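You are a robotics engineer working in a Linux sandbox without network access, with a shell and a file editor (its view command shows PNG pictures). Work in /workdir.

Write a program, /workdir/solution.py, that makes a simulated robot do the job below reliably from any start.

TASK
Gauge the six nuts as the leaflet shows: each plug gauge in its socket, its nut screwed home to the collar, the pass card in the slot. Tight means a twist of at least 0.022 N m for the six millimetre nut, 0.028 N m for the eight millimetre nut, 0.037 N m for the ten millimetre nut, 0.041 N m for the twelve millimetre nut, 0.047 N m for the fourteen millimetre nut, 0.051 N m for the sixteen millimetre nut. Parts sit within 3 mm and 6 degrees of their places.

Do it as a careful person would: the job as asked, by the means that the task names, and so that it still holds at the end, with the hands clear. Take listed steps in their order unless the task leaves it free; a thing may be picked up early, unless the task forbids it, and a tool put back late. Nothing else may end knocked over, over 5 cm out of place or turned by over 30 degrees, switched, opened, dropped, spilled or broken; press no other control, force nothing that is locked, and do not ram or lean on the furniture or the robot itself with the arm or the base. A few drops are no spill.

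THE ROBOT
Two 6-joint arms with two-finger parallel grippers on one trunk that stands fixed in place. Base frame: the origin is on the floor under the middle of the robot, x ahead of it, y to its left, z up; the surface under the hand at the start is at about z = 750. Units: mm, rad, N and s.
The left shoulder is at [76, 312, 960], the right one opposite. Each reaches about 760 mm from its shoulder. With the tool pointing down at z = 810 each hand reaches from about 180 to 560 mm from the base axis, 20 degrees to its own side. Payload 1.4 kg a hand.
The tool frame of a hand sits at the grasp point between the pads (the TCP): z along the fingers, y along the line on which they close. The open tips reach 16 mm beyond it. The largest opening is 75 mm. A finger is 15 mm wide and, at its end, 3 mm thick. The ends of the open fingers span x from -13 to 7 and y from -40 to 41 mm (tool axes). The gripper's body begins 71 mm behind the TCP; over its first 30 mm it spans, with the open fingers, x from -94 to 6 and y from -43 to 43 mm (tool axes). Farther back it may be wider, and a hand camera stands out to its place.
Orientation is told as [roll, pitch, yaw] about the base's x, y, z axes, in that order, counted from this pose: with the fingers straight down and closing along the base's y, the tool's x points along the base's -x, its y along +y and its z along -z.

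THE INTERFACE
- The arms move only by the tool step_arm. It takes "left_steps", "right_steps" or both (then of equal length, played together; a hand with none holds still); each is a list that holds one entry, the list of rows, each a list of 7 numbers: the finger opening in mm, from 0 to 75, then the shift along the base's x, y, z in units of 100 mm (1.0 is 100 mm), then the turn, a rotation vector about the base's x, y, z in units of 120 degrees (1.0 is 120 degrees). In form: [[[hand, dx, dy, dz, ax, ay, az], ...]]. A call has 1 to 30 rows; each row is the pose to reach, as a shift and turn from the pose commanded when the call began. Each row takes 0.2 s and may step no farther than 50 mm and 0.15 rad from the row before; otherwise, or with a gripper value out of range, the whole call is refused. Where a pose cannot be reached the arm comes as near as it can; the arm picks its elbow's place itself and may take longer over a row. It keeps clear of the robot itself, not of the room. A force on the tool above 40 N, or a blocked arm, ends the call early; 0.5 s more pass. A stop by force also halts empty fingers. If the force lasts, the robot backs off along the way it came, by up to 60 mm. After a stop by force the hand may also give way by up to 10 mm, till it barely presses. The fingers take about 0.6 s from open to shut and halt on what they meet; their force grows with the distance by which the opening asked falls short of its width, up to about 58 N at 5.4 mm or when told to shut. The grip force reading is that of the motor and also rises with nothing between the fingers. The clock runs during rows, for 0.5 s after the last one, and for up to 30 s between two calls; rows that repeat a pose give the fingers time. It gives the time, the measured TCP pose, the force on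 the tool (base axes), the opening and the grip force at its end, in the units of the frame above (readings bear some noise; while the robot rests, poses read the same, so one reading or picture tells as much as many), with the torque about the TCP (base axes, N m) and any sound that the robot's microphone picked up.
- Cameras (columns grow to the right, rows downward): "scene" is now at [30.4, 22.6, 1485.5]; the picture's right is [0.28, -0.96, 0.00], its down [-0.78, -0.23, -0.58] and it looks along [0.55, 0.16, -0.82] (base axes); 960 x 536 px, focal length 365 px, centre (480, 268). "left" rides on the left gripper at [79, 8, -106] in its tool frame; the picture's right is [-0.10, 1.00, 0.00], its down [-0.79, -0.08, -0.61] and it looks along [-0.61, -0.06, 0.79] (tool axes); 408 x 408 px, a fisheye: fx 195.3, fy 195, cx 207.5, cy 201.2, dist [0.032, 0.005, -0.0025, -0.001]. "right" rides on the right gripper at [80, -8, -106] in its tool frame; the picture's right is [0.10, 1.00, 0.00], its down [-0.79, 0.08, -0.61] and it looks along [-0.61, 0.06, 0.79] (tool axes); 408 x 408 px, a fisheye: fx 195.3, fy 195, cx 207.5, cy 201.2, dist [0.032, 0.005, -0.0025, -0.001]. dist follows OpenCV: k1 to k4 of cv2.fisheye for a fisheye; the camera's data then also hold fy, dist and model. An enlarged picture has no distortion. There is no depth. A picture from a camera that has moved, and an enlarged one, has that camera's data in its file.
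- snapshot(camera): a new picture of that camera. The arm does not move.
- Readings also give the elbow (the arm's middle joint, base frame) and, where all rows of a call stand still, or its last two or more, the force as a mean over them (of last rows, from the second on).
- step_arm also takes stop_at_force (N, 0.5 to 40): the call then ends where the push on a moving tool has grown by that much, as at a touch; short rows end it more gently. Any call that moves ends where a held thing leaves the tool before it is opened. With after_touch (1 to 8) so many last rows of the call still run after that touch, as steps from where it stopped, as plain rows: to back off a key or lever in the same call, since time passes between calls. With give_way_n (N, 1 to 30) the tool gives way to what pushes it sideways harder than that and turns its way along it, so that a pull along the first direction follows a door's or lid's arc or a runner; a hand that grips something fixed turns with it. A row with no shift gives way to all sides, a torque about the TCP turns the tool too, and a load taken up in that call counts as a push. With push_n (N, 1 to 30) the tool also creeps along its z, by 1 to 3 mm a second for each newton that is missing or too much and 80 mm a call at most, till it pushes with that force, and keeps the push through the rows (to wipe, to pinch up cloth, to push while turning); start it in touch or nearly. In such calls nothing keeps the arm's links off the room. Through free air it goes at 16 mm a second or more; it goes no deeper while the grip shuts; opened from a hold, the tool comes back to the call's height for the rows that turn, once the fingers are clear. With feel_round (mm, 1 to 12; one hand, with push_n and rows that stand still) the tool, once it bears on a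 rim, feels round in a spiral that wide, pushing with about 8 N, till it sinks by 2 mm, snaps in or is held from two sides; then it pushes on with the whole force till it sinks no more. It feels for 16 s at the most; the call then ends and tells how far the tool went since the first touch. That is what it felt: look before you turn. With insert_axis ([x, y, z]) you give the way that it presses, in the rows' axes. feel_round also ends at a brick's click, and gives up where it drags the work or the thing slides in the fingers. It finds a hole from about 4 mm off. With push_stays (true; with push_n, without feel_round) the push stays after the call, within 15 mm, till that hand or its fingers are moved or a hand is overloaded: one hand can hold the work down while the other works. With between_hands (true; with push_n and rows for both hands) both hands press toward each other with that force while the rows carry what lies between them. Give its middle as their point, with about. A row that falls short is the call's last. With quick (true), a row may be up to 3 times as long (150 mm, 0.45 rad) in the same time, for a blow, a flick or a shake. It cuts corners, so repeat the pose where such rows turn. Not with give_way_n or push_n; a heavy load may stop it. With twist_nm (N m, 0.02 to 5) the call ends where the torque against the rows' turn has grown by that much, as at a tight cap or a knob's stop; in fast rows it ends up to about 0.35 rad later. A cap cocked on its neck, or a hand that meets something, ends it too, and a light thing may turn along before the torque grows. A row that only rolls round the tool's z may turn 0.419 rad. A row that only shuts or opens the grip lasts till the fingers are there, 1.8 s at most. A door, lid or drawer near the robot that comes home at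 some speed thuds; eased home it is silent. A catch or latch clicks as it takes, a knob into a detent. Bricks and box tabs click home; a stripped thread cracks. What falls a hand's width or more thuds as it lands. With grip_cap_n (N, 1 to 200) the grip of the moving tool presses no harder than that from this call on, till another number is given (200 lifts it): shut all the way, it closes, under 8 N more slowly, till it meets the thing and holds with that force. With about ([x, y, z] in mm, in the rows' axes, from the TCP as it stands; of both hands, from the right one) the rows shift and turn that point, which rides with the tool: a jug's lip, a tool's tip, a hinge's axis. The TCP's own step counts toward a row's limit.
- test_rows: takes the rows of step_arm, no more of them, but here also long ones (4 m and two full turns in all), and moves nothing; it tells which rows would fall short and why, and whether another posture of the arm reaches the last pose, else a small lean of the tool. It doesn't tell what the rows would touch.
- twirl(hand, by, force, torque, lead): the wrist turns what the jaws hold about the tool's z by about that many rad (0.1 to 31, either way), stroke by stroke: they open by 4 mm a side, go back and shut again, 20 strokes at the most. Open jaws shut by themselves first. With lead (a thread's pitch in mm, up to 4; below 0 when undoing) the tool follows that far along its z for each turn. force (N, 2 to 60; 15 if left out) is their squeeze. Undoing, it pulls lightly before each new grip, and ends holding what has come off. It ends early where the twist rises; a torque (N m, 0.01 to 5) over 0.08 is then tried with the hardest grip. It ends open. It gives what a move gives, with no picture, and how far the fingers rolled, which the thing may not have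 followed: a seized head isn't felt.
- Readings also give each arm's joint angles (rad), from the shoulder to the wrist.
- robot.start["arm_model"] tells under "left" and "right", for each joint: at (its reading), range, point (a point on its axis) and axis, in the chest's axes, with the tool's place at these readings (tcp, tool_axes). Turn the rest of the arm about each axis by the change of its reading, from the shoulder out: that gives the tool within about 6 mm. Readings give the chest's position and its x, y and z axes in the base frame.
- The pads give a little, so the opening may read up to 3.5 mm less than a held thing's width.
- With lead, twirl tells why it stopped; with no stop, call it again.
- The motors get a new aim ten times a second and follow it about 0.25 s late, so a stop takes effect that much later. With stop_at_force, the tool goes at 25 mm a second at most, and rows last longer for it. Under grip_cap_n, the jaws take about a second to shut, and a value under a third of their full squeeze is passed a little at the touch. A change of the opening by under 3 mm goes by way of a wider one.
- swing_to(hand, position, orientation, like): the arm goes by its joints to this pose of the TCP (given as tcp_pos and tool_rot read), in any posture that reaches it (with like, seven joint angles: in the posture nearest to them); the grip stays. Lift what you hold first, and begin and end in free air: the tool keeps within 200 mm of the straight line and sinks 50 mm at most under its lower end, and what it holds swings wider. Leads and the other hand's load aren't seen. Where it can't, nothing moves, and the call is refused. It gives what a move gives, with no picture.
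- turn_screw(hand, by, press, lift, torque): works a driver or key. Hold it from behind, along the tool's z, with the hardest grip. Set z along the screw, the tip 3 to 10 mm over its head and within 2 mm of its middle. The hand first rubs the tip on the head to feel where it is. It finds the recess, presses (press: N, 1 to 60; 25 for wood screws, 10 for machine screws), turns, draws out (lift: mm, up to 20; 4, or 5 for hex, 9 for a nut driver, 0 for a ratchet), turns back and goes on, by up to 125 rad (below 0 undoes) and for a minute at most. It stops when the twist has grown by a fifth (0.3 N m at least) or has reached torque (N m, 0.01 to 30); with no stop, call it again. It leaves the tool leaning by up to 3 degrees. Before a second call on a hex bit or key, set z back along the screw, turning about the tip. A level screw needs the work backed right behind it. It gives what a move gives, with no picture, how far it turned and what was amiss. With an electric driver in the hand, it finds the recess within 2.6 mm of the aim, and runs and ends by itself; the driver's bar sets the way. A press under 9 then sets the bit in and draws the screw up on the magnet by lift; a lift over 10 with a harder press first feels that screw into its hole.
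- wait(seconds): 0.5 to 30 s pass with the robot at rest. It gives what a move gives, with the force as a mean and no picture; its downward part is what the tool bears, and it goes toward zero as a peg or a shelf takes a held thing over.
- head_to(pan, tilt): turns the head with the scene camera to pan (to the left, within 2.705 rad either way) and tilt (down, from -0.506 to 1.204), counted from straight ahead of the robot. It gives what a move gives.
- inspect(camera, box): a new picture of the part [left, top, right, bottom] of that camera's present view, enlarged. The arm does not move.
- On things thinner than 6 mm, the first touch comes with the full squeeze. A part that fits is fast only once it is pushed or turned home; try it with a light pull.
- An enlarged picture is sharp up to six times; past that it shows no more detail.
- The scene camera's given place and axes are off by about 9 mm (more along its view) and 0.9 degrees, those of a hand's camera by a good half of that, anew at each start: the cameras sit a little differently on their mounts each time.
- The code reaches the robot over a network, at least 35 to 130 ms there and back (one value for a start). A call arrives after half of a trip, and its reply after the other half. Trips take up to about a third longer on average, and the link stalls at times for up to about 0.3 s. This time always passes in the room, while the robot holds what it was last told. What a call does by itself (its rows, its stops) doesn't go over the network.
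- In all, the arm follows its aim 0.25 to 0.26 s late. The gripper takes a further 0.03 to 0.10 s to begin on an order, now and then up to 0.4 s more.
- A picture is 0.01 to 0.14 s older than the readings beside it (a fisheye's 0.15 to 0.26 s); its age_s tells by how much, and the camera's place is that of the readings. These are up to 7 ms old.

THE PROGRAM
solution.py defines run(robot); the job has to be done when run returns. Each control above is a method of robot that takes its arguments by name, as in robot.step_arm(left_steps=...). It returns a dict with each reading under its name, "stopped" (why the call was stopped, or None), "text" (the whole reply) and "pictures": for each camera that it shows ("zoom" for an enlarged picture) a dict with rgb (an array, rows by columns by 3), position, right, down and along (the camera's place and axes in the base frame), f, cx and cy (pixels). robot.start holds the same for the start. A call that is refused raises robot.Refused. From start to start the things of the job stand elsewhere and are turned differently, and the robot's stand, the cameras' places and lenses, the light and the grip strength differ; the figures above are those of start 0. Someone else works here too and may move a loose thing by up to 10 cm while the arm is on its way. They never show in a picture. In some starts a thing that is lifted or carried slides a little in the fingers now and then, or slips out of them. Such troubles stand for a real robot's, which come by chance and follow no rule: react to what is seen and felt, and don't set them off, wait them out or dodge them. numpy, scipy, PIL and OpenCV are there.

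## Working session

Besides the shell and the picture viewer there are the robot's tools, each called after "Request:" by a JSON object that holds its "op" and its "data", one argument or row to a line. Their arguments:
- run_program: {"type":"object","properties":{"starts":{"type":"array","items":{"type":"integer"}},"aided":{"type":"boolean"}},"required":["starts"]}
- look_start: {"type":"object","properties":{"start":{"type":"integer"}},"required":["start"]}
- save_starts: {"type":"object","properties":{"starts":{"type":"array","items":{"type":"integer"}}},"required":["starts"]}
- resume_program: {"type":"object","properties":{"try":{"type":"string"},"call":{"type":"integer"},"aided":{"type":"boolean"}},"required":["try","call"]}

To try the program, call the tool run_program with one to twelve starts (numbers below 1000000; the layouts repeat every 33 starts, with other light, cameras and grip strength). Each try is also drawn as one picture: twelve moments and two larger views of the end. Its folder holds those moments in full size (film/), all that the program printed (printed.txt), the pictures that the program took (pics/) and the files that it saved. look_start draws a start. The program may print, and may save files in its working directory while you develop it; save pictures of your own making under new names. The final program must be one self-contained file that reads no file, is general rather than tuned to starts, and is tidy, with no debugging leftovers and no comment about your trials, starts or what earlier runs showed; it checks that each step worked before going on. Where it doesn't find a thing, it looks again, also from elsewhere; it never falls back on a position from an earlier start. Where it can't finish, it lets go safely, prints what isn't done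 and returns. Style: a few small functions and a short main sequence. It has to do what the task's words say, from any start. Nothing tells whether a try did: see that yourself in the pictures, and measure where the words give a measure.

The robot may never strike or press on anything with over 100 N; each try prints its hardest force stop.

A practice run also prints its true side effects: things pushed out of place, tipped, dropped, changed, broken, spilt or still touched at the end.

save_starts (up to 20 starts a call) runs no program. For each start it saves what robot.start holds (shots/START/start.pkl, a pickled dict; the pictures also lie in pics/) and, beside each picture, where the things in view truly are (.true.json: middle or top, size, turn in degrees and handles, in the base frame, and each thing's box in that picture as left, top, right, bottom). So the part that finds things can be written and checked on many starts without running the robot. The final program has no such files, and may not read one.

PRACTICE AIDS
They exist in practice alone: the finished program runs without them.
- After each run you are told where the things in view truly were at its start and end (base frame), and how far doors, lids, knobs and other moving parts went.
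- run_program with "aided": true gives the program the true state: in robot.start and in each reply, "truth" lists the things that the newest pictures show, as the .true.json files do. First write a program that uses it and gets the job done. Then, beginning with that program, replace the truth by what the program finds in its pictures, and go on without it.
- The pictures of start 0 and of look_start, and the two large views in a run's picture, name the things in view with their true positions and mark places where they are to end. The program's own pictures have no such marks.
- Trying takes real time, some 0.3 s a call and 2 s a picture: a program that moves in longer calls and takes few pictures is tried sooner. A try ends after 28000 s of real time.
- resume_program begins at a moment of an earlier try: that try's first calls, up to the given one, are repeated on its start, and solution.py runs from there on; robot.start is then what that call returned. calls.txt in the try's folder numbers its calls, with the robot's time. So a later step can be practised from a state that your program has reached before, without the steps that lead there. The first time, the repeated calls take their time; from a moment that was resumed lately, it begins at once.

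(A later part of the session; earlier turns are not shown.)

```bash
cd /workdir/dev; cat p3_vision.py p4_survey.py
```

```text
# ---------------------------------------------------------------- fitting shapes to pictures

class View:
    """One undistorted picture. Its `pose` is where the camera is believed to be."""

    def __init__(self, picture):
        self.pose = pose(picture["position"])
        axes = np.array([picture["right"], picture["down"], picture["along"]]).T
        self.pose[:3, :3] = Rotation.from_matrix(axes).as_matrix()
        self.focal, self.centre = picture["f"], np.array([picture["cx"], picture["cy"]]) - .5
        self.image = cv2.GaussianBlur(np.float32(picture["rgb"]), (0, 0), .7)
        self.size = np.array(self.image.shape[1::-1])

    def project(self, points):
        return points[..., :2] / np.maximum(points[..., 2:], 1) * self.focal + self.centre

    def pixels(self, points):
        return self.project(apply(inv(self.pose), points))

    def colours(self, pixels):
        pixels = np.float32(pixels)
        return cv2.remap(self.image, pixels[..., 0], pixels[..., 1], cv2.INTER_LINEAR, borderMode=cv2.BORDER_REPLICATE)

    def inside(self, pixels, margin=3):
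        return ((pixels > margin) & (pixels < self.size - 1 - margin)).all(-1)

    def nearest_edges(self, pixels, normals, reach):
        """How far along each normal the likeliest edge lies, and its contrast."""
        steps = np.arange(-reach - 2, reach + 2.1, .5)
        rays = pixels[:, None] + steps[:, None] * normals[:, None]
        profile = sum(self.colours(rays + k * normals[:, None, ::-1] * (-1, 1)) for k in (-1.2, 0, 1.2)) / 3
        slope, steps = norm(profile[:, 4:] - profile[:, :-4], axis=2) / 2, steps[3:-3]
        before, here, after = slope[:, :-2], slope[:, 1:-1], slope[:, 2:]
        merit = (here >= before) * (here > after) * here / (here + 15) * np.exp(-.85 * (steps / reach) ** 2)
        best = np.arange(len(pixels)), merit.argmax(1)
        between = .25 * (before - after)[best] / np.minimum((before + after - 2 * here)[best], -1e-6)
        found = merit[best] > 0
        return np.where(found, steps[best[1]] + between, 0), found * here[best]

    def edge_maps(self, blur):
        """For eight directions, how near each pixel is to an edge that faces that way."""
        gx, gy = (cv2.Sobel(self.image, cv2.CV_32F, *order) / 8 for order in ((1, 0), (0, 1)))
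        xx, xy, yy = (gx * gx).sum(2), (gx * gy).sum(2), (gy * gy).sum(2)
        disc = cv2.getStructuringElement(cv2.MORPH_ELLIPSE, (2 * int(blur) + 1,) * 2)
        maps = []
        for c, s in np.float32([(np.cos(a), np.sin(a)) for a in np.arange(8) * np.pi / 8]):
            power = xx * c * c + 2 * xy * c * s + yy * s * s
            strength = (power / (xx + yy + 1e-3)) ** 4 * power / (power + 25)
            maps.append(cv2.GaussianBlur(cv2.dilate(strength, disc), (0, 0), blur))
        return np.array(maps) - np.mean(maps, 0)


def hidden(points, eye, body, margin):
    """Which sight lines pass through the body, grown by the margin."""
    to_body = inv(body.pose)
    points, eye = apply(to_body, points), apply(to_body, eye)
    blocked = np.zeros(len(points), bool)
    for planes in body.planes:
        start = points @ planes[:, :3].T + planes[:, 3] - margin
        rate = (eye - points) @ planes[:, :3].T + 1e-9
        enter = np.where(rate < 0, -start / rate, 0).max(1).clip(0)
        blocked |= enter < np.where(rate > 0, -start / rate, 1).min(1).clip(None, 1)
    return blocked


def visible_edges(view, body, others, margin=0):
    """Pairs of neighbouring points on the body's edges in sight, in the body's frame."""
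    eye = view.pose[:3, 3]
    local, along = body.outline(eye)
    points = apply(body.pose, local)
    keep = view.inside(view.pixels(points), 3 - margin) & (apply(inv(view.pose), points)[:, 2] > 30)
    keep[keep] = ~hidden(points[keep], eye, body, -body.skin)
    for other in others:
        if other is not body and other.pose is not None:
            keep[keep] = ~hidden(points[keep], eye, other, -.3 if other.name in ("holder", "tray", "fixture") else 1)
    return local[keep], local[keep] + .1 * along[keep]


def match_edges(view, body, others, reach):
    """The body's edge points in sight, with the pixel, normal and weight of the edge found for each."""
    local, ahead = visible_edges(view, body, others)
    if not len(local):
        return local, np.zeros((0, 2)), np.zeros((0, 2)), np.zeros(0)
    pixels = view.pixels(apply(body.pose, local))
    normals = unit(view.pixels(apply(body.pose, ahead)) - pixels)[:, ::-1] * (1, -1)
    offset, contrast = view.nearest_edges(pixels, normals, reach)
    return local, pixels + offset[:, None] * normals, normals, (contrast > 2) * contrast / (contrast + 8)


def align(views, loose, others, camera=None, reaches=(10, 6, 4, 2.5, 2)):
    """Move the camera (within the spread `camera`) and the bodies in `loose` ({body: spread, or None
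    to hold it}) till their edges lie on those in the views, which were all taken from one place."""
    spreads = {key: np.array(s, float) for key, s in [("camera", camera), *loose.items()] if s is not None}
    free = {key: np.flatnonzero(s) for key, s in spreads.items()}
    origin = {"camera": views[0].pose, **{body: body.pose for body in loose}}
    spread = np.concatenate([spreads[key][free[key]] for key in free])
    turned = {view: inv(view.pose) @ views[0].pose for view in views}

    def poses(x):
        moved, used = dict(origin), 0
        for key, index in free.items():
            step = np.zeros(6)
            step[index], used = x[used:used + len(index)], used + len(index)
            pivot = getattr(key, "pivot", 0)
            moved[key] = origin[key] @ up(pivot) @ nudge(step) @ up(-pivot)
        return moved

    def misfit(x):
        moved = poses(x)
        to_camera = inv(moved["camera"])
        return np.concatenate([weight * ((view.project(apply(turned[view] @ to_camera @ moved[body], local)) - found)
                                         * normals).sum(1) for view, body, (local, found, normals, weight) in matches])

    x = np.zeros(len(spread))
    for reach in reaches:
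        matches = [(view, body, match_edges(view, body, others, reach)) for view in views for body in loose]
        x = solve(misfit, x, spread, reach / 4)
        moved = poses(x)
        for view in views:
            view.pose = moved["camera"] @ inv(turned[view])
        for body in loose:
            body.pose = moved[body]


def agreement(views, body, others):
    """The share of the body's edge points in sight that lie on an edge, and their number."""
    hits = []
    for view in views:
        local, found, _, weight = match_edges(view, body, others, 3)
        hits += list((norm(view.pixels(apply(body.pose, local)) - found, axis=1) < 1.2) & (weight > 0))
    return sum(hits) / max(len(hits), 1), len(hits)


def search(view, bodies, others, centre, spread, blurs=(8, 5, 3, 2)):
    """The rigid move of the bodies, about the frame `centre`, that lays most of their edges on the view's."""
    pairs = [[apply(inv(centre) @ body.pose, p) for p in visible_edges(view, body, others, 40)] for body in bodies]
    points, ahead = (np.vstack(p) for p in zip(*pairs))
    chosen = RANDOM.permutation(len(points))[:200]
    to_camera, moves = inv(view.pose) @ centre, np.zeros((1, 6))
    for blur, scale, count in zip(blurs, (1, .3, .12, .05), (4000, 2000, 1500, 1000)):
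        moves = moves[RANDOM.integers(len(moves), size=count)] + RANDOM.normal(size=(count, 6)) * spread * scale
        turns = (to_camera[:3, :3] @ Rotation.from_rotvec(moves[:, 3:]).as_matrix()).transpose(0, 2, 1)
        a, b = (view.project(p[chosen] @ turns + apply(to_camera, moves[:, None, :3])) for p in (points, ahead))
        facing = np.round(np.arctan2(a[..., 0] - b[..., 0], b[..., 1] - a[..., 1]) * 8 / np.pi).astype(int) % 8
        column, row = np.clip(np.round(a), 0, view.size - 1).astype(int).transpose(2, 0, 1)
        score = (view.edge_maps(blur)[facing, row, column] * view.inside(a, 0)).sum(1)
        moves = moves[np.argsort(-score)[:30]]
    return centre @ nudge(moves[0]) @ inv(centre)


# ---------------------------------------------------------------- finding the things from the head

class Trouble(Exception):
    """A step did not work."""


ON_TABLE = (5, 5, 0, 0, 0, .05)
IN_HOLE = (.7, .7, 0, .012, .012, .05)
BENCH_GREEN, BENCH_EDGE = (35, 110, 90), 220
HEAD_POSES = ((-.12, 1.0), (-.3, .92), (.05, 1.08))
LOOKS = {"fixture": ((220, 130), (140, 140, 140), FIXTURE_TOP),
         "holder": ((110, 220), (215, 160, 100), HOLDER_TOP),
         "tray": ((146, 206), (235, 230, 220), 12)}


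def top_view(view, height, step):
    """The bench as seen from straight above, with the x and y of each pixel."""
    grid = np.stack(np.meshgrid(np.arange(130., 830, step), np.arange(-750., 550, step), indexing="ij"), -1)
    points = np.dstack([grid, np.full(grid.shape[:2], TABLE + height)])
    pixels = view.pixels(points)
    return np.where(view.inside(pixels)[..., None], view.colours(pixels), np.float32(BENCH_GREEN)), grid


def likeness(image, colour):
    """How much each pixel looks like that colour, and unlike the bench."""
    green = image[..., 1] - np.maximum(image[..., 0], image[..., 2] * .9)
    bench = cv2.GaussianBlur(np.float32(green > .08 * image[..., 1]), (0, 0), 1)
    tint = unit(image + 1) - unit(np.float32(colour))
    return np.exp(-(tint ** 2).sum(2) / .03) * np.minimum(image.mean(2) / np.mean(colour) * 1.6, 1) * (1 - bench)


def mean_over(values, mask):
    return cv2.filter2D(np.float32(values), -1, np.float32(mask / mask.sum()))


def likely_places(view, name, step=4):
    """Poses at which a slab of the thing's size and colour stands out with a sharp outline, best first."""
    (width, length), colour, height = LOOKS[name]
    image, grid = top_view(view, height, step)
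    alike, slopes = likeness(image, colour), np.stack(np.gradient(image, axis=(0, 1)), -1)
    offsets = np.stack(np.meshgrid(*[np.arange(-36., 37) * step] * 2, indexing="ij"), -1)
    scores = []
    for angle in np.arange(0, 180, 5) * DEG:
        axes = spin(angle)[:2, :2]
        beyond = np.abs(offsets @ axes) - (width / 2, length / 2)
        across = ((slopes @ np.float32(axes)) ** 2).sum(2)
        sharp = cv2.dilate(across / (across.sum(2, keepdims=True) + 144), np.ones((3, 3)))
        sides = (np.abs(beyond) < 2.1) & (beyond[..., ::-1] < 0)
        outline = sum(mean_over(sharp[..., k], sides[..., k]) for k in (0, 1))
        outside = beyond.max(2)
        scores.append(outline + mean_over(alike, outside < 0) - .7 * mean_over(alike, (outside > 0) & (outside < 20)))
    score, angles, places = np.max(scores, 0) * (grid[..., 0] > BENCH_EDGE), np.argmax(scores, 0) * 5 * DEG, []
    for _ in range(8):
        best = np.unravel_index(score.argmax(), score.shape)
        places.append(pose((*grid[best], TABLE), (0, 0, angles[best])))
        score[norm(grid - grid[best], axis=2) < 60] = 0
    return places


class Bench:
    """What stands where. The head camera's view of the bench sets the frame for everything."""

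    def __init__(self, robot):
        self.robot, self.correction = robot, np.eye(4)
        self.fixture, self.holder, self.tray, self.card = make_fixture(), make_holder(), make_tray(), make_card()
        self.gauges = {size: make_gauge(size) for size in SIZES}
        self.nuts = {size: make_nut(size) for size in SIZES}
        self.holes = {self.card: CARD_HOLE, **{self.gauges[size]: HOLES[size] for size in SIZES}}
        self.sockets = {self.card: SLOT, **{self.gauges[size]: SOCKETS[size] for size in SIZES}}
        self.in_holder, self.on_tray = list(self.holes), list(self.nuts.values())
        self.things = [self.fixture, self.holder, self.tray, self.card, *self.gauges.values(), *self.on_tray]
        self.fitted, self.wide = [], None

    def group(self, base):
        """The base and the parts that stand still on it."""
        return [base, *{self.holder: self.in_holder, self.tray: self.on_tray}.get(base, ())]

    def base_of(self, part):
        return self.holder if part in self.in_holder else self.tray if part in self.on_tray else self.fixture

    def take(self, part):
        (self.in_holder if part in self.holes else self.on_tray).remove(part)

    def hole(self, part):
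        return self.holder.pose @ pose((*self.holes[part], HOLE_FLOOR))

    def socket(self, part):
        return self.fixture.pose @ pose((*self.sockets[part], SOCKET_FLOOR))

    def view(self, reply, name):
        view = View(reply["pictures"][name])
        view.pose = view.pose @ self.correction
        return view

    def look(self, pan, tilt):
        self.robot.head_to(pan=pan, tilt=tilt)
        self.wide = self.view(self.robot.snapshot(camera="scene"), "scene")

    def close_up(self, points):
        pixels = self.wide.pixels(points)
        low, high = (np.clip(p, 0, self.wide.size) for p in (pixels.min(0) - 6, pixels.max(0) + 6))
        if (high - low).min() < 5:
            raise Trouble("a thing lies outside the head camera's view")
        return self.view(self.robot.inspect(camera="scene", box=[*map(float, low), *map(float, high)]), "zoom")

    def put(self, base, place):
        base.pose = place
        if base is self.holder:
            for part in self.in_holder:
                part.pose = None if place is None else self.hole(part)

    def find(self, base):
        """Find the fixture, the holder or the tray. Returns a close view of it."""
        (width, length), before = LOOKS[base.name][0], base.pose
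        for place in likely_places(self.wide, base.name):
            view = self.close_up(apply(place, prism(rectangle(width, length, 0), 70)))
            trials = []
            for way_round in (place, place @ spin(np.pi)):
                self.put(base, way_round)
                group = [base, *self.in_holder] if base is self.holder else [base]
                move = search(view, group, self.things, base.pose, (5, 5, 5, 0, 0, .05), (6, 4, 3, 2))
                self.put(base, move @ base.pose)
                align([view], {base: (3, 3, 10, .02, .02, .03)}, self.things)
                self.put(base, base.pose)
                quality = np.mean([agreement([view], body, self.things)[0] for body in [base] + group])
                trials.append((quality, base.pose))
            quality, found = max(trials, key=lambda trial: trial[0])
            if quality > .5:
                eye, top = view.pose[:3, 3], found[:3, 3]
                on_table = eye + (top - eye) * (TABLE - eye[2]) / (top[2] - eye[2])
                self.put(base, pose(on_table, (0, 0, heading_of(found))))
                return view
        self.put(base, before)
        raise Trouble(f"the {base.name} was not found")

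    def survey(self):
        """Find everything, and level the head camera by the things that stand on the bench."""
        bases = (self.fixture, self.holder, self.tray)
        views = [self.find(base) for base in bases]
        before, loose = views[0].pose, dict.fromkeys(bases, (20, 20, 0, 0, 0, .03))
        align(views, loose, self.things, (9, 9, 9, .015, .015, .015), (12, 8, 5, 3, 2))
        self.correction = self.correction @ inv(before) @ views[0].pose
        self.find_parts(*views[1:])

    def review(self):
        """Find the loose things again, and any part that has dropped."""
        views = [self.find(base) for base in (self.holder, self.tray)]
        align(views, dict.fromkeys((self.holder, self.tray), ON_TABLE), self.things)
        for part in self.holes:
            if part.pose is None and not self.stands_at(part, self.socket(part), self.fitted):
                self.stands_at(part, self.hole(part), self.in_holder)
        for size, nut in self.nuts.items():
            if nut.pose is None and nut not in self.on_tray:
                gauge = self.gauges[size]
                if not self.stands_at(nut, gauge.pose @ up(gauge.length - PITCH[size]), self.fitted):
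                    self.on_tray.append(nut)
        self.find_parts(*views)

    def stands_at(self, part, place, group):
        """If the part is seen there, at whatever angle, it joins the group."""
        view, trials = self.close_up(apply(place, prism(rectangle(90, 90, 0), 90))), []
        for angle in np.arange(4 if part.ways == 6 else 1) * 15 * DEG:
            part.pose = place @ spin(angle)
            align([view], {part: (1, 1, .5, .03, .03, .15)}, self.things, reaches=(5, 3, 2))
            trials.append((agreement([view], part, self.things)[0], part.pose))
        quality, found = max(trials, key=lambda trial: trial[0])
        part.pose = None
        if quality > .6:
            part.pose = found
            group.append(part)
        return part.pose is not None

    def find_parts(self, holder_view, tray_view):
        self.put(self.holder, self.holder.pose)
        if self.in_holder:
            align([holder_view], dict.fromkeys(self.in_holder, IN_HOLE), self.things, reaches=(4, 2.5, 2))
        trials = self.standing_nuts(tray_view)
        if not self.sort_nuts(trials):
            for corner in rectangle(170, 210, 0):
                quarter = apply(self.tray.pose, corner + prism(rectangle(190, 230, 0), 50))
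                trials += self.standing_nuts(self.close_up(quarter))
            self.sort_nuts(trials)

    def standing_nuts(self, view):
        """Fit each loose nut to each dark bore over the tray or the bench."""
        eye, grey, trials = view.pose[:3, 3], view.image.mean(2), []
        dark = np.uint8(grey < .42 * cv2.dilate(grey, np.ones((25, 25))))
        _, _, boxes, centres = cv2.connectedComponentsWithStats(cv2.morphologyEx(dark, cv2.MORPH_OPEN, np.ones((3, 3))))
        others = [thing for thing in self.things if thing not in self.on_tray]
        for (_, _, width, _, _), centre in zip(boxes[1:], centres[1:]):
            ray = view.pose[:3, :3] @ (*((centre - view.centre) / view.focal), 1)
            for nut, floor in product(self.on_tray, (TRAY_FLOOR, 0)):
                depth = (TABLE + floor + nut.length - eye[2]) / ray[2]
                foot = eye + ray * depth - (0, 0, nut.length)
                on_tray = (np.abs(apply(inv(self.tray.pose), foot)[:2]) < (70, 100)).all()
                if .6 < width * depth / view.focal / nut.size < 1.5 and on_tray == (floor > 0):
                    for angle in np.arange(4) * 15 * DEG:
                        nut.pose = pose(foot, (0, 0, angle))
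                        align([view], {nut: (1.5, 1.5, 0, 0, 0, .2)}, others, reaches=(4, 2.5, 2))
                        quality, count = agreement([view], nut, others)
                        trials.append((quality * min(count / 60, 1), nut, nut.pose, view))
        return trials

    def sort_nuts(self, trials):
        """Give each loose nut the place that it fits best. Returns whether all have one."""
        found = {}
        for quality, nut, place, view in sorted(trials, key=lambda trial: -trial[0]):
            top = self.wide.pixels(apply(place, (0, 0, nut.length)))
            if quality > .45 and nut not in found and all(norm(top - other[1]) > 2.5 for other in found.values()):
                found[nut] = place, top, view
        for nut in self.on_tray:
            nut.pose = found[nut][0] if nut in found else None
        for nut, (_, _, view) in found.items():
            align([view], {nut: (1, 1, 0, 0, 0, .1)}, self.things, reaches=(3, 2, 2))
        return len(found) == len(self.on_tray)

    def obstacles(self, *apart_from):
        """The things in the way, with a wall to the right of the tray, where boxes stand."""
        wall = Body("wall", [np.zeros((0, 7))], [prism(rectangle(600, 200, 0), 240)])
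        wall.pose = pose((600, apply(self.tray.pose, self.tray.corners)[:, 1].min() - 140, TABLE))
        return [thing for thing in self.things if thing not in apart_from] + [wall]
```

```bash
cd /workdir/dev; cat p5_arm.py p6_plan.py
```

```text
# ---------------------------------------------------------------- the arms

DOWN = np.diag([-1., 1, -1, 1])
LOWEST = np.array([-2.5, -1.536, .55, -1.536, -1.536, -2.059])
HIGHEST = np.array([2.5, 2.059, 3.054, 1.536, 1.536, 2.059])
USUAL = np.array([0, .5, 1.6, .4, 0, 0])
WRIST = np.array([-44, 0, -166.3])
BENCH_CENTRE = pose((450, 0, 820))
BASE_PLAY = .12 * DEG
GRIP = np.array([1., 0, 7])


def hand_pose(point, heading, lean):
    """The fingers point down, and lean out towards the heading."""
    return pose(point, (0, 0, heading)) @ pose(turn=(0, -lean, 0)) @ DOWN


def tool_of(side, joints):
    yaw, shoulder, elbow, pitch, sway, roll = joints
    return (pose((60, 300 * side, 960), (0, 0, yaw)) @ pose((20, 0, 0), (0, shoulder, 0))
            @ pose((0, 0, 264), (0, elbow - np.pi / 2, 0)) @ pose((245, 0, 60), (0, pitch - np.pi / 2, 0))
            @ pose((0, 0, -74), (sway, 0, 0)) @ spin(roll) @ DOWN @ pose(-WRIST))


def corner_angle(a, b, opposite):
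    return np.arccos(np.clip((a ** 2 + b ** 2 - opposite ** 2) / (2 * a * b), -1, 1))


def joints_of(side, tool):
    x, y, z = apply(tool, WRIST) - (60, 300 * side, 960)
    yaw = np.arctan2(y, x)
    R = spin(-yaw) @ tool @ DOWN
    pitch, sway, roll = np.arctan2(R[0, 2], R[2, 2]), -np.arcsin(R[1, 2]), np.arctan2(R[1, 0], R[1, 1])
    out, rise = np.hypot(x, y) - 20 + 74 * np.sin(pitch), z + 74 * np.cos(pitch)
    span, upper, fore = np.hypot(out, rise), 264, 252.24
    shoulder = np.arctan2(out, rise) - corner_angle(upper, span, fore)
    elbow = np.pi + np.arctan2(60, 245) - corner_angle(upper, fore, span)
    return np.array([yaw, shoulder, elbow, pitch + np.pi - shoulder - elbow, sway, roll])


def between(start, end):
    """Poses after the start, up to the end, that gather speed and lose it gently."""
    shift, swing = end[:3, 3] - start[:3, 3], as_vector(end @ inv(start))[3:]
    size = max(norm(shift) / 22, norm(swing) / .085)
    count = int(size + min(size, 1.5)) + 1
    return [pose(start[:3, 3] + shift * share, swing * share) @ pose(-start[:3, 3]) @ start
            for share in .5 - .5 * np.cos(np.pi * np.arange(1, count + 1) / count)]


class Arm:
    """An arm that learns from its camera how far the hand truly is from where the motors read it."""

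    def __init__(self, robot, name):
        self.robot, self.name, self.side = robot, name, 1 if name == "left" else -1
        self.fingers = [make_finger(1), make_finger(-1)]
        self.mount, self.opening, self.held, self.in_hand = np.eye(4), 75, None, None
        self.errors = np.zeros(21)  # joint zeros, joint gains, the base's pose, the tool's shift
        self.doubt = np.diag(np.r_[.012, .012, .02, [.04] * 3, [.01] * 6, [9] * 3, .004, .004, .01, [2] * 3] ** 2)
        self.play, self.travel, self.joints, self.parked = 0, 0, None, True
        self.take(robot.start)
        self.aim, self.goal, self.trim = self.read, self.tool, np.zeros(6)
        self.lens = View(robot.start["pictures"][name])
        self.camera = inv(self.read) @ self.lens.pose

    def take(self, reply):
        self.gap = reply[f"{self.name}_finger_gap"]
        turn = Rotation.from_euler("xyz", reply[f"{self.name}_tool_rot"]).as_rotvec()
        self.read = pose(reply[f"{self.name}_tcp_pos"], turn) @ DOWN
        self.pass_through(joints_of(self.side, self.read))
        self.update()

    def pass_through(self, joints):
        if self.joints is not None:
            self.play = np.clip(self.play - (joints - self.joints)[0], -BASE_PLAY, BASE_PLAY)
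            self.travel += norm((joints - self.joints) * (500, 500, 400, 250, 200, 100))
        self.joints = joints

    def update(self):
        self.tool = self.true_tool(self.errors)
        for finger, side in zip(self.fingers, (1, -1)):
            finger.pose = self.tool @ pose((0, side * self.gap / 2, 0))
        if self.held:
            self.held.pose = self.tool @ self.in_hand

    def true_tool(self, errors):
        joints = self.joints + errors[:6] + errors[6:12] * (self.joints - USUAL) + np.eye(6)[0] * self.play
        return BENCH_CENTRE @ nudge(errors[12:18]) @ inv(BENCH_CENTRE) @ tool_of(self.side, joints) @ pose(errors[18:])

    def joints_for(self, tool):
        """The readings at which the tool will truly be there."""
        errors = self.errors
        tool = BENCH_CENTRE @ inv(BENCH_CENTRE @ nudge(errors[12:18])) @ tool @ pose(-errors[18:])
        return USUAL + (joints_of(self.side, tool) - errors[:6] - USUAL) / (1 + errors[6:12])

    def learn(self, seen, limit):
        """Kalman update of the errors by a seen pose of the tool, unless it is too unlikely."""
        self.doubt[12:18, 12:18] += np.diag([.06] * 3 + [1.2e-4] * 3) ** 2 * (self.travel + 10)
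        noise, prior, self.travel = np.diag([.2] * 3 + [.002] * 3) ** 2, self.errors, 0
        for _ in range(3):
            misfit = [as_vector(inv(seen) @ self.true_tool(self.errors + step)) for step in np.eye(22, 21) * 1e-4]
            J = (np.array(misfit[:-1]) - misfit[-1]).T / 1e-4
            expected = J @ self.doubt @ J.T + noise
            if misfit[-1] @ inv(expected + 30 * noise) @ misfit[-1] > limit ** 2:
                return False
            gain = self.doubt @ J.T @ inv(expected)
            self.errors = prior - gain @ (misfit[-1] + J @ (prior - self.errors))
        self.doubt -= gain @ J @ self.doubt
        self.update()
        return True

    def rest(self):
        """Wait till the arm has stopped swaying."""
        for _ in range(8):
            before = self.read
            self.take(self.robot.wait(seconds=.5))
            if apart(before, self.read, 130) < .5:
                break

    def view(self, point, half):
        """An enlarged picture from the hand's camera, of so many pixels each side of the point."""
        ray = apply(inv(self.tool @ self.mount @ self.camera), point)
        angle = np.arctan2(norm(ray[:2]), ray[2])
        middle = unit(ray[:2]) * angle * (1 + .032 * angle ** 2) * self.lens.focal + self.lens.centre
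        middle = np.clip(middle, half, self.lens.size - half)
        reply = self.robot.inspect(camera=self.name, box=[*map(float, middle - half), *map(float, middle + half)])
        view = View(reply["pictures"]["zoom"])
        view.on_hand = self.mount @ inv(self.read) @ view.pose
        view.pose = self.tool @ view.on_hand
        return view

    def calibrate(self):
        """Find how the camera sits on the hand from the half open fingers."""
        for opening, turn in ((50, 0), (58, .4), (44, -.4)):
            self.go(self.tool @ spin(turn), opening=opening)
            self.rest()
            view = self.view(apply(self.tool, (-10, 0, -15)), 70)
            view.image = 255 * (view.image / 255) ** .6
            move = search(view, self.fingers, [], view.pose, (3, 3, 8, .005, .005, .005), (12, 6, 3, 2))
            view.pose = inv(move) @ view.pose
            align([view], dict.fromkeys(self.fingers), [], (3, 3, 7, .004, .004, .004))
            if min(agreement([view], finger, [])[0] for finger in self.fingers) > .7:
                self.mount = inv(self.tool) @ view.pose @ inv(view.on_hand) @ self.mount
                return
        raise Trouble(f"the {self.name} camera does not show its fingers")

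    def row(self, aim, opening):
        return [float(opening), *(aim - self.aim)[:3, 3] / 100, *as_vector(aim @ inv(self.aim))[3:] / (120 * DEG)]

    def can_follow(self, path):
        rows = [self.row(tool_of(self.side, self.joints_for(tool)), self.opening) for tool in path]
        return "short" not in self.robot.test_rows(**{f"{self.name}_steps": [rows]})["text"]

    def follow(self, path, opening=None, **options):
        """Move the tool through these true poses, one a row."""
        openings = np.broadcast_to(self.opening if opening is None else opening, len(path))
        targets = np.array([self.joints_for(tool) for tool in path])
        play, yaw = self.play, self.joints[0] + self.play
        for target in targets:
            play, yaw = np.clip(play - 3 * (target[0] - yaw), -BASE_PLAY, BASE_PLAY), target[0]
            target[0] -= play
        for first in range(0, len(path), 30):
            aims = [tool_of(self.side, target + self.trim) for target in targets[first:first + 30]]
            rows = [self.row(aim, width) for aim, width in zip(aims, openings[first:])]
            reply = self.robot.step_arm(**{f"{self.name}_steps": [rows]}, **options)
            for target in targets[first:first + 30]:
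                if abs(target[0] - targets[-1, 0]) > .01:
                    self.pass_through(target)
            self.take(reply)
            self.aim, self.goal, self.opening = aims[-1], path[-1], rows[-1][0]
            if reply["stopped"] or "out of reach" in reply["text"]:
                self.aim, self.trim = self.read, np.zeros(6)
                raise Trouble(f"the {self.name} arm fell short ({reply['stopped'] or 'out of reach'})")

    def go(self, *goals, opening=None):
        path = [self.tool]
        for goal in goals:
            path += between(path[-1], goal)
        self.follow(path[1:] + path[-1:], opening)

    def grip(self, opening, force=20):
        self.take(self.robot.step_arm(**{f"{self.name}_steps": [[[opening] + [0] * 6] * 3]}, grip_cap_n=force))
        self.opening = opening

    def hold(self, part):
        """The jaws have centred the part between them and turned its faces to theirs."""
        self.held, self.in_hand = part, inv(self.tool) @ part.pose
        self.in_hand = pose(turn=np.cross(self.in_hand[:3, 1], (0, 1, 0))) @ self.in_hand
        self.in_hand[1, 3] = 0
        part.pivot = apply(inv(self.in_hand), GRIP)[2]

    def loaded(self):
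        return self.gap > self.held.width - 2

    def check_load(self):
        if self.held and not self.loaded():
            raise Trouble(f"the {self.held.name} has slipped out")

    def steer(self, goal, share=.8):
        """Offset the next commands by a share of what the soft joints miss the goal by."""
        self.trim = np.clip(self.trim + share * (self.joints_for(goal) - self.joints), -.028, .028)

    def settle(self, goal, within):
        """Go there and correct for sag and friction."""
        for _ in range(7):
            self.go(goal)
            if apart(goal, self.tool, 60) < within:
                break
            self.steer(goal)


# ---------------------------------------------------------------- choosing grips

CRUISE = TABLE + 145


def cloud(corners, step=7):
    """Points all over a convex solid."""
    hull = ConvexHull(corners)
    points = [a + (b - a) * u + (c - a) * v for a, b, c in np.array(corners, float)[hull.simplices]
              for n in [int(max(norm(b - a), norm(c - a), norm(c - b)) / step) + 1]
              for u in np.arange(n + 1) / n for v in np.arange(n + 1) / n if u + v < 1.001]
    return np.array(points)[np.unique(np.round(np.array(points) / (.7 * step)), axis=0, return_index=True)[1]]


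def block(low, high):
    return np.array([(x, y, z) for x in (low[0], high[0]) for y in (low[1], high[1]) for z in (low[2], high[2])])


FINGER_CORNERS = make_finger(1).corners
FINGER_CLOUD = np.vstack([FINGER_CORNERS, cloud(FINGER_CORNERS[:8], 4), cloud(FINGER_CORNERS[8:], 9)])
PALM_CLOUD = cloud(block((-94, -55, -150), (12, 55, -71)), 14)
CAMERA_CLOUD = cloud(block((-16, -16, -28), (16, 16, 2)))


def hand_cloud(arm, opening):
    finger = FINGER_CLOUD + (0, opening / 2, 0)
    return np.vstack([finger, finger * (1, -1, 1), PALM_CLOUD, apply(arm.camera, CAMERA_CLOUD)])


def distance(points, body):
    local = apply(inv(body.pose), points)
    local = local[((local > body.corners.min(0) - 25) & (local < body.corners.max(0) + 25)).all(1)]
    return min((local @ planes[:, :3].T + planes[:, 3]).max(1).min(initial=25) for planes in body.planes)


def clearance(arm, tool, opening, things):
    points = apply(tool, hand_cloud(arm, opening))
    return min(points[:, 2].min() - TABLE, *(distance(points, thing) for thing in things if thing.pose is not None))


def reach_margin(arm, tool):
    """How far the joints are from their ends. A nearly straight elbow has little travel left in it."""
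    joints = arm.joints_for(tool)
    return min(((joints - LOWEST) * (1, 1, .5, 1, 1, 1)).min(), (HIGHEST - joints).min())


def grip_on(height, lean, aside=0):
    """The tool's pose in the frame of an upright part, holding it at that height."""
    return hand_pose((-aside, 0, height), 0, lean) @ pose(-GRIP)


# two grips on opposite halves of the card, leaning so far that the hands stay apart
GIVING, TAKING = grip_on(41, 53 * DEG, 13), grip_on(53, 53 * DEG, 11)


def ways_round(place, ways):
    return [place @ spin(2 * np.pi * k / ways) for k in range(ways)]


def bearing(arm, place):
    """How far the place's heading is from pointing away from the arm's shoulder."""
    return wrap(heading_of(place) - np.arctan2(place[1, 3] - 300 * arm.side, place[0, 3] - 60))


def ease(arm, part, grip, places, things, sweep=(0,)):
    """The best of these poses of the part to have the hand at, with a merit in mm of room."""
    merits = []
    for place in places:
        tools = [place @ spin(angle) @ grip for angle in sweep]
        merit = 70 * min(reach_margin(arm, at) for tool in tools for at in (tool, up(40) @ tool))
        if merit > -8:
            merit = min(merit, 12, *(clearance(arm, tool, open_width(part, len(sweep) > 1), things) for tool in tools))
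        merits.append(merit - 1.5 * abs(bearing(arm, place)))
    return max(merits), places[np.argmax(merits)]


def aloft(arm, tool):
    """A pose within reach above this one, at which the hand and its load pass over everything."""
    load = apply(arm.in_hand, arm.held.corners) if arm.held else FINGER_CLOUD
    outward = apply(spin(arm.joints_for(tool)[0]), (0, -1, 0))
    for lean in np.arange(0, .8, .05):
        raised = pose(tool[:3, 3], lean * outward) @ pose(-tool[:3, 3]) @ tool
        raised = up(CRUISE - apply(raised, load)[:, 2].min()) @ raised
        if reach_margin(arm, raised) > .08:
            break
    return raised


def open_width(part, turning=False):
    return part.width * 1.16 + 11 if turning else part.width + 10


def grip_options(arms, bench, part, heights, targets, sweep=(0,), mate=None):
    """Best first: the merit, the arm, the grip, and which way round to take the part and to put it down."""
    things = bench.obstacles(part, mate)
    sources, options = ways_round(part.pose, part.ways), []
    # the card keeps its face to the front
    pairings = [([a], [b]) for a, b in zip(sources, targets)] if part is bench.card else [(sources, targets)]
    leans = np.arange(-20 if part is bench.card else 20, 70, 4) * DEG
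    for arm, lean, height, (starts, ends) in product(arms, leans, heights, pairings):
        grip = grip_on(height, lean, 11 * np.sin(lean) * (part is bench.card))
        taking, source = ease(arm, part, grip, starts, things)
        if taking > -5:
            putting, target = ease(arm, part, grip, ends, things, sweep)
            merit = min(taking, putting) + .1 * (taking + putting) - 3 * abs(lean - .4) - .1 * abs(height - heights[0])
            options.append((merit, arm, grip, source, target))
    return sorted((option for option in options if option[0] > -3), key=lambda option: -option[0])
```

```bash
cd /workdir/dev; cat p7_work.py
```

```text
# ---------------------------------------------------------------- seeing from the hand

IN_HAND = (.5, .7, 1, .004, .012, .002)
SLID = (2, .7, 8, .004, .02, .002)
IN_SOCKET = (.3, .3, .5, .012, .012, .08)
ON_STUD = (.15, .15, 1, 0, 0, .1)
ALONG_STUD = (.2, .2, 1.2, 0, 0, .3)
TURNED = (1.5, 1.5, 0, 0, 0, .3)
EDGE_ON = (0, 3, 3, .015, .01, .015)


def refit(views, part, others, spread, wider=None):
    """Fit the part to the views; also seek it within the wider spread. Returns how well it fits."""
    before = part.pose
    align(views, {part: spread}, others, reaches=(5, 3, 2))
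    quality, found = agreement(views, part, others)[0], part.pose
    if wider and quality < .93:
        part.pose = before
        part.pose = search(views[-1], [part], others, before @ up(part.pivot), wider) @ before
        align(views, {part: np.minimum(wider, np.multiply(spread, 3))}, others, reaches=(5, 3, 2))
        rival = agreement(views, part, others)[0]
        if rival > quality + .045 + .008 * apart(before @ up(part.pivot), part.pose @ up(part.pivot), 0):
            return rival
    part.pose = found
    return quality


def refit_from(starts, views, part, others, spread, wider=None):
    """Fit the part from each of these poses, and keep the best. Returns how well it fits."""
    fits = []
    for start in starts:
        part.pose = start
        fits.append((refit(views, part, others, spread, wider), part.pose))
    quality, part.pose = max(fits, key=lambda fit: fit[0])
    return quality


def refit_on_stud(views, bench, nut, others, wider=None):
    """Fit a nut's gauge, anywhere in the play of its socket; then the nut, near the height it is believed at,
    else anywhere on the stud. Returns how well the nut fits."""
    gauge = bench.gauges[nut.size]
    believed, heading = height_on(gauge, nut), heading_of(nut.pose)
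    starts = [gauge.pose @ spin(out_of_square(bench, gauge) + angle * DEG) for angle in (0, -5, 5)]
    refit_from(starts, views, gauge, others, IN_SOCKET)
    for heights in ([believed], np.linspace(COLLAR_TOP, gauge.length, 6)):
        starts = [gauge.pose @ up(height) @ spin(heading - heading_of(gauge.pose)) for height in heights]
        quality = refit_from(starts, views, nut, others, ON_STUD, wider)
        if quality > .5 and COLLAR_TOP - 1.5 < height_on(gauge, nut) < gauge.length + 1.5:
            return quality
    return 0


def out_of_square(bench, gauge):
    """The turn that would set the gauge square in its socket."""
    return wrap(heading_of(bench.fixture.pose) - heading_of(gauge.pose), 60 * DEG)


def height_on(gauge, nut):
    return apply(inv(gauge.pose), nut.pose[:3, 3])[2]


def locate(views, bench, base, others, tool):
    """Where the views of the base put the tool, which is believed to be near this pose, and how well they fit."""
    anchors, trials = [thing for thing in bench.group(base) if thing.pose is not None], []
    for doubt in (0, 1, 1, 1.7, 1.7):
        views[0].pose = tool @ views[0].on_hand
        if doubt:
            move = search(views[0], anchors, others, tool, doubt * np.repeat((6, .025), 3), (5 + doubt, 4, 3, 2))
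            views[0].pose = inv(move) @ views[0].pose
        align(views[:1], dict.fromkeys(anchors), others, (6, 6, 6, .04, .04, .04), (10, 6, 4))
        views[1].pose = views[0].pose @ inv(views[0].on_hand) @ views[1].on_hand
        align(views, dict.fromkeys(anchors), others, (3, 3, 3, .02, .02, .02), (5, 3, 2))
        trials.append((agreement(views, base, others)[0], views[0].pose @ inv(views[0].on_hand)))
        quality, seen = max(trials, key=lambda trial: trial[0])
        if quality > .9 or quality > .75 and sum(apart(seen, other) < 1.5 for _, other in trials) > 1:
            break
    return seen, quality


def sight(arm, bench, base, point):
    """Correct the arm by two pictures of the base around the point, check its load, and return the pictures."""
    arm.rest()
    views, others = [arm.view(point - (0, 0, 45), 105), arm.view(point, 60)], bench.things + arm.fingers
    if base and agreement(views, base, others)[1] > 25:
        seen, quality = locate(views, bench, base, others, arm.tool)
        if quality < .6 or not arm.learn(seen, np.inf if base is bench.fixture else 6):
            raise Trouble(f"the {base.name} is not where it was")
    for view in views:
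        view.pose = arm.tool @ view.on_hand
    if arm.held:
        if refit(views, arm.held, others, IN_HAND, SLID) < .5:
            raise Trouble(f"the {arm.held.name} is not in the hand")
        arm.in_hand = inv(arm.tool) @ arm.held.pose
    return views


# ---------------------------------------------------------------- moving things

def resting(arm):
    return hand_pose((190, 480 * arm.side, 1000), 0, 0)


def gateway(arm):
    return hand_pose((300, 300 * arm.side, 1000), 0, .3)


def travel(arm, goal, opening=None):
    """Pass over everything to a place above the goal."""
    arm.go(gateway(arm) if arm.parked else aloft(arm, arm.tool), aloft(arm, goal), opening=opening)
    arm.parked = False
    arm.check_load()


def park(*arms):
    for arm in arms:
        if not arm.parked:
            arm.go(aloft(arm, arm.tool), gateway(arm), resting(arm))
            arm.parked = True


def rise(arm, height):
    """Go straight up, in steps that are steered."""
    start = arm.tool
    for step in np.minimum(np.arange(9, height + 45, 9), height):
        arm.go(up(step) @ start)
        arm.steer(up(step) @ start, .6)
        if arm.tool[2, 3] - start[2, 3] > height - 2:
            break


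def lower(arm, goal, clear, press=12):
    """Go straight down to the goal, steering while more than `clear` above it, or till the arm's spring
    is pressed in by `press` mm. Returns how far above the goal the tool has stopped."""
    aim = height = arm.tool[2, 3] - goal[2, 3]
    while height > .5 and height - aim < press:
        if height > clear:
            arm.steer(up(height) @ goal)
        step = 2 if abs(height - clear) < 6 else 4
        arm.follow([up(aim - step * share) @ goal for share in (.5, 1)])
        aim, height = aim - step, arm.tool[2, 3] - goal[2, 3]
    return height


def choose_grip(arms, bench, part, heights, targets, sweep=(0,), mate=None):
    """The best grip with which the arm keeps clear of the robot itself. The other arm is put away."""
    if part.pose is None:
        raise Trouble(f"the {part.name} was not found")
    for _, arm, grip, source, target in grip_options(arms, bench, part, heights, targets, sweep, mate):
        park(*(other for other in arms if other is not arm))
        tools = [pose((-8, 0, -4)) @ place @ grip for place in [source] + [target @ spin(angle) for angle in sweep]]
        if arm.can_follow([gateway(arm), *(at for tool in tools for at in (aloft(arm, tool), tool))]):
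            part.pose = source
            return arm, grip, target
    raise Trouble(f"there is no room to move the {part.name}")


def look_at(arm, bench, part, any_way_round=False):
    """See just where the part stands."""
    views = sight(arm, bench, bench.base_of(part), apply(part.pose, (0, 0, .6 * part.length)))
    others = bench.things + arm.fingers
    if part in bench.fitted:
        quality = refit_on_stud(views, bench, part, others)
    elif part in bench.in_holder:
        quality = refit(views, part, others, IN_HOLE)
    else:
        quality = refit(views, part, others, ON_TABLE, TURNED if any_way_round else None)
    if quality < .5:
        raise Trouble(f"the {part.name} is not where it was")


def hover(arm, bench, part, grip, opening):
    """Look at the part from above its grip. Returns whether it is turned as it was believed to be."""
    believed = heading_of(part.pose)
    travel(arm, part.pose @ grip, opening)
    look_at(arm, bench, part, any_way_round=True)
    return abs(wrap(heading_of(part.pose) - believed)) < 10 * DEG


def descend(arm, bench, part, grip):
    """Bring the open fingers round the part, looking at it again on the way."""
    arm.settle(up(40) @ part.pose @ grip, 2)
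    look_at(arm, bench, part)
    arm.go(up(12) @ part.pose @ grip)
    arm.steer(up(12) @ part.pose @ grip)
    arm.settle(part.pose @ grip, 1.2)


def close_on(arm, part, force):
    arm.grip(0, force)
    if abs(arm.gap - part.width) > 1.5:
        raise Trouble(f"the {part.name} was not gripped squarely")


def pick(arm, bench, part, grip):
    descend(arm, bench, part, grip)
    close_on(arm, part, 60 if part in bench.in_holder else 25)
    bench.take(part)
    part.origin = part.pose
    arm.hold(part)
    rise(arm, 35)
    arm.check_load()


def release(arm):
    """Let the spring of the arm relax, then open the hand."""
    part, arm.held = arm.held, None
    part.pivot = 0
    arm.follow([arm.tool] * 2)
    arm.grip(open_width(part))


def hand_over(giver, taker, bench):
    """Pass the card on in the air between the arms."""
    card, meeting = giver.held, pose((350, 0, CRUISE), (0, 0, -giver.side * np.pi / 2))
    travel(giver, meeting @ inv(giver.in_hand))
    giver.settle(meeting @ inv(giver.in_hand), 2)
    sight(giver, bench, None, apply(card.pose, (0, 0, 35)))
    card.pose, taker.parked = card.pose @ spin(np.pi), False
    taker.go(gateway(taker), card.pose @ TAKING @ up(-80), opening=22)
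    for back in (45, 25):
        taker.settle(card.pose @ TAKING @ up(-back), 2)
        views = sight(taker, bench, None, apply(card.pose, (0, 0, 35)))
        if refit(views, card, giver.fingers + taker.fingers, EDGE_ON, EDGE_ON) < .5:
            raise Trouble("the card is not seen by the other hand")
    taker.settle(card.pose @ TAKING, 1.2)
    close_on(taker, card, 60)
    release(giver)
    taker.hold(card)
    giver.go(giver.tool @ up(-70), gateway(giver), resting(giver))
    giver.parked = True


def insert(arm, bench, place):
    """Lower the held gauge or card into its socket or slot; where it meets the rim, try a little to one side."""
    part, depth = arm.held, FIXTURE_TOP - SOCKET_FLOOR
    point = apply(place, (0, 0, depth + 35))
    travel(arm, place @ inv(arm.in_hand))
    sight(arm, bench, bench.fixture, apply(part.pose, (0, 0, 15)))
    for aside in ((0, 0, 0), (2, 0, 0), (-2, 0, 0), (0, 1.5, 0), (0, -1.5, 0), (4, 0, 0), (-4, 0, 0)):
        arm.settle(up(depth + 14) @ place @ inv(arm.in_hand), 2)
        sight(arm, bench, bench.fixture, point)
        goal = place @ pose(aside) @ inv(arm.in_hand)
        arm.settle(up(depth + 8) @ goal, 1.2)
        if lower(arm, goal, depth + 1) < depth / 2:
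            break
        rise(arm, depth + 14 + (place - part.pose)[2, 3])
    else:
        raise Trouble(f"the {part.name} does not go in")
    release(arm)
    part.pose = place = pose(place[:3, 3], (0, 0, heading_of(place)))
    rise(arm, 30)
    views = sight(arm, bench, bench.fixture, point)
    quality = refit(views, part, bench.things + arm.fingers, IN_SOCKET)
    if quality < .5 or norm(as_vector(inv(place) @ part.pose) * (1, 1, 1, 30, 30, 10)) > 3:
        part.pose = None
        raise Trouble(f"the {part.name} is not seated")
    bench.fitted.append(part)


def put_back(arm, bench):
    """Stand the held part where it was taken from."""
    part = arm.held
    travel(arm, part.origin @ inv(arm.in_hand))
    arm.settle(up(35) @ part.origin @ inv(arm.in_hand), 2)
    try:
        sight(arm, bench, bench.holder if part in bench.holes else bench.tray, part.pose[:3, 3])
    finally:
        lower(arm, part.origin @ inv(arm.in_hand), HOLDER_TOP - HOLE_FLOOR + 1, 8)
        release(arm)


def withdraw(arm):
    """Get clear after a mishap, keeping a part that is still in the hand."""
    if arm.held and not arm.loaded():
        arm.held.pose, arm.held.pivot, arm.held = None, 0, None
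    if not arm.parked:
        arm.follow([arm.tool] * 2)
        if not arm.held:
            arm.grip(min(arm.gap + 10, 75))
        with suppress(Trouble):
            rise(arm, np.clip(CRUISE - arm.tool[2, 3], 0, 40))
        park(arm)
```

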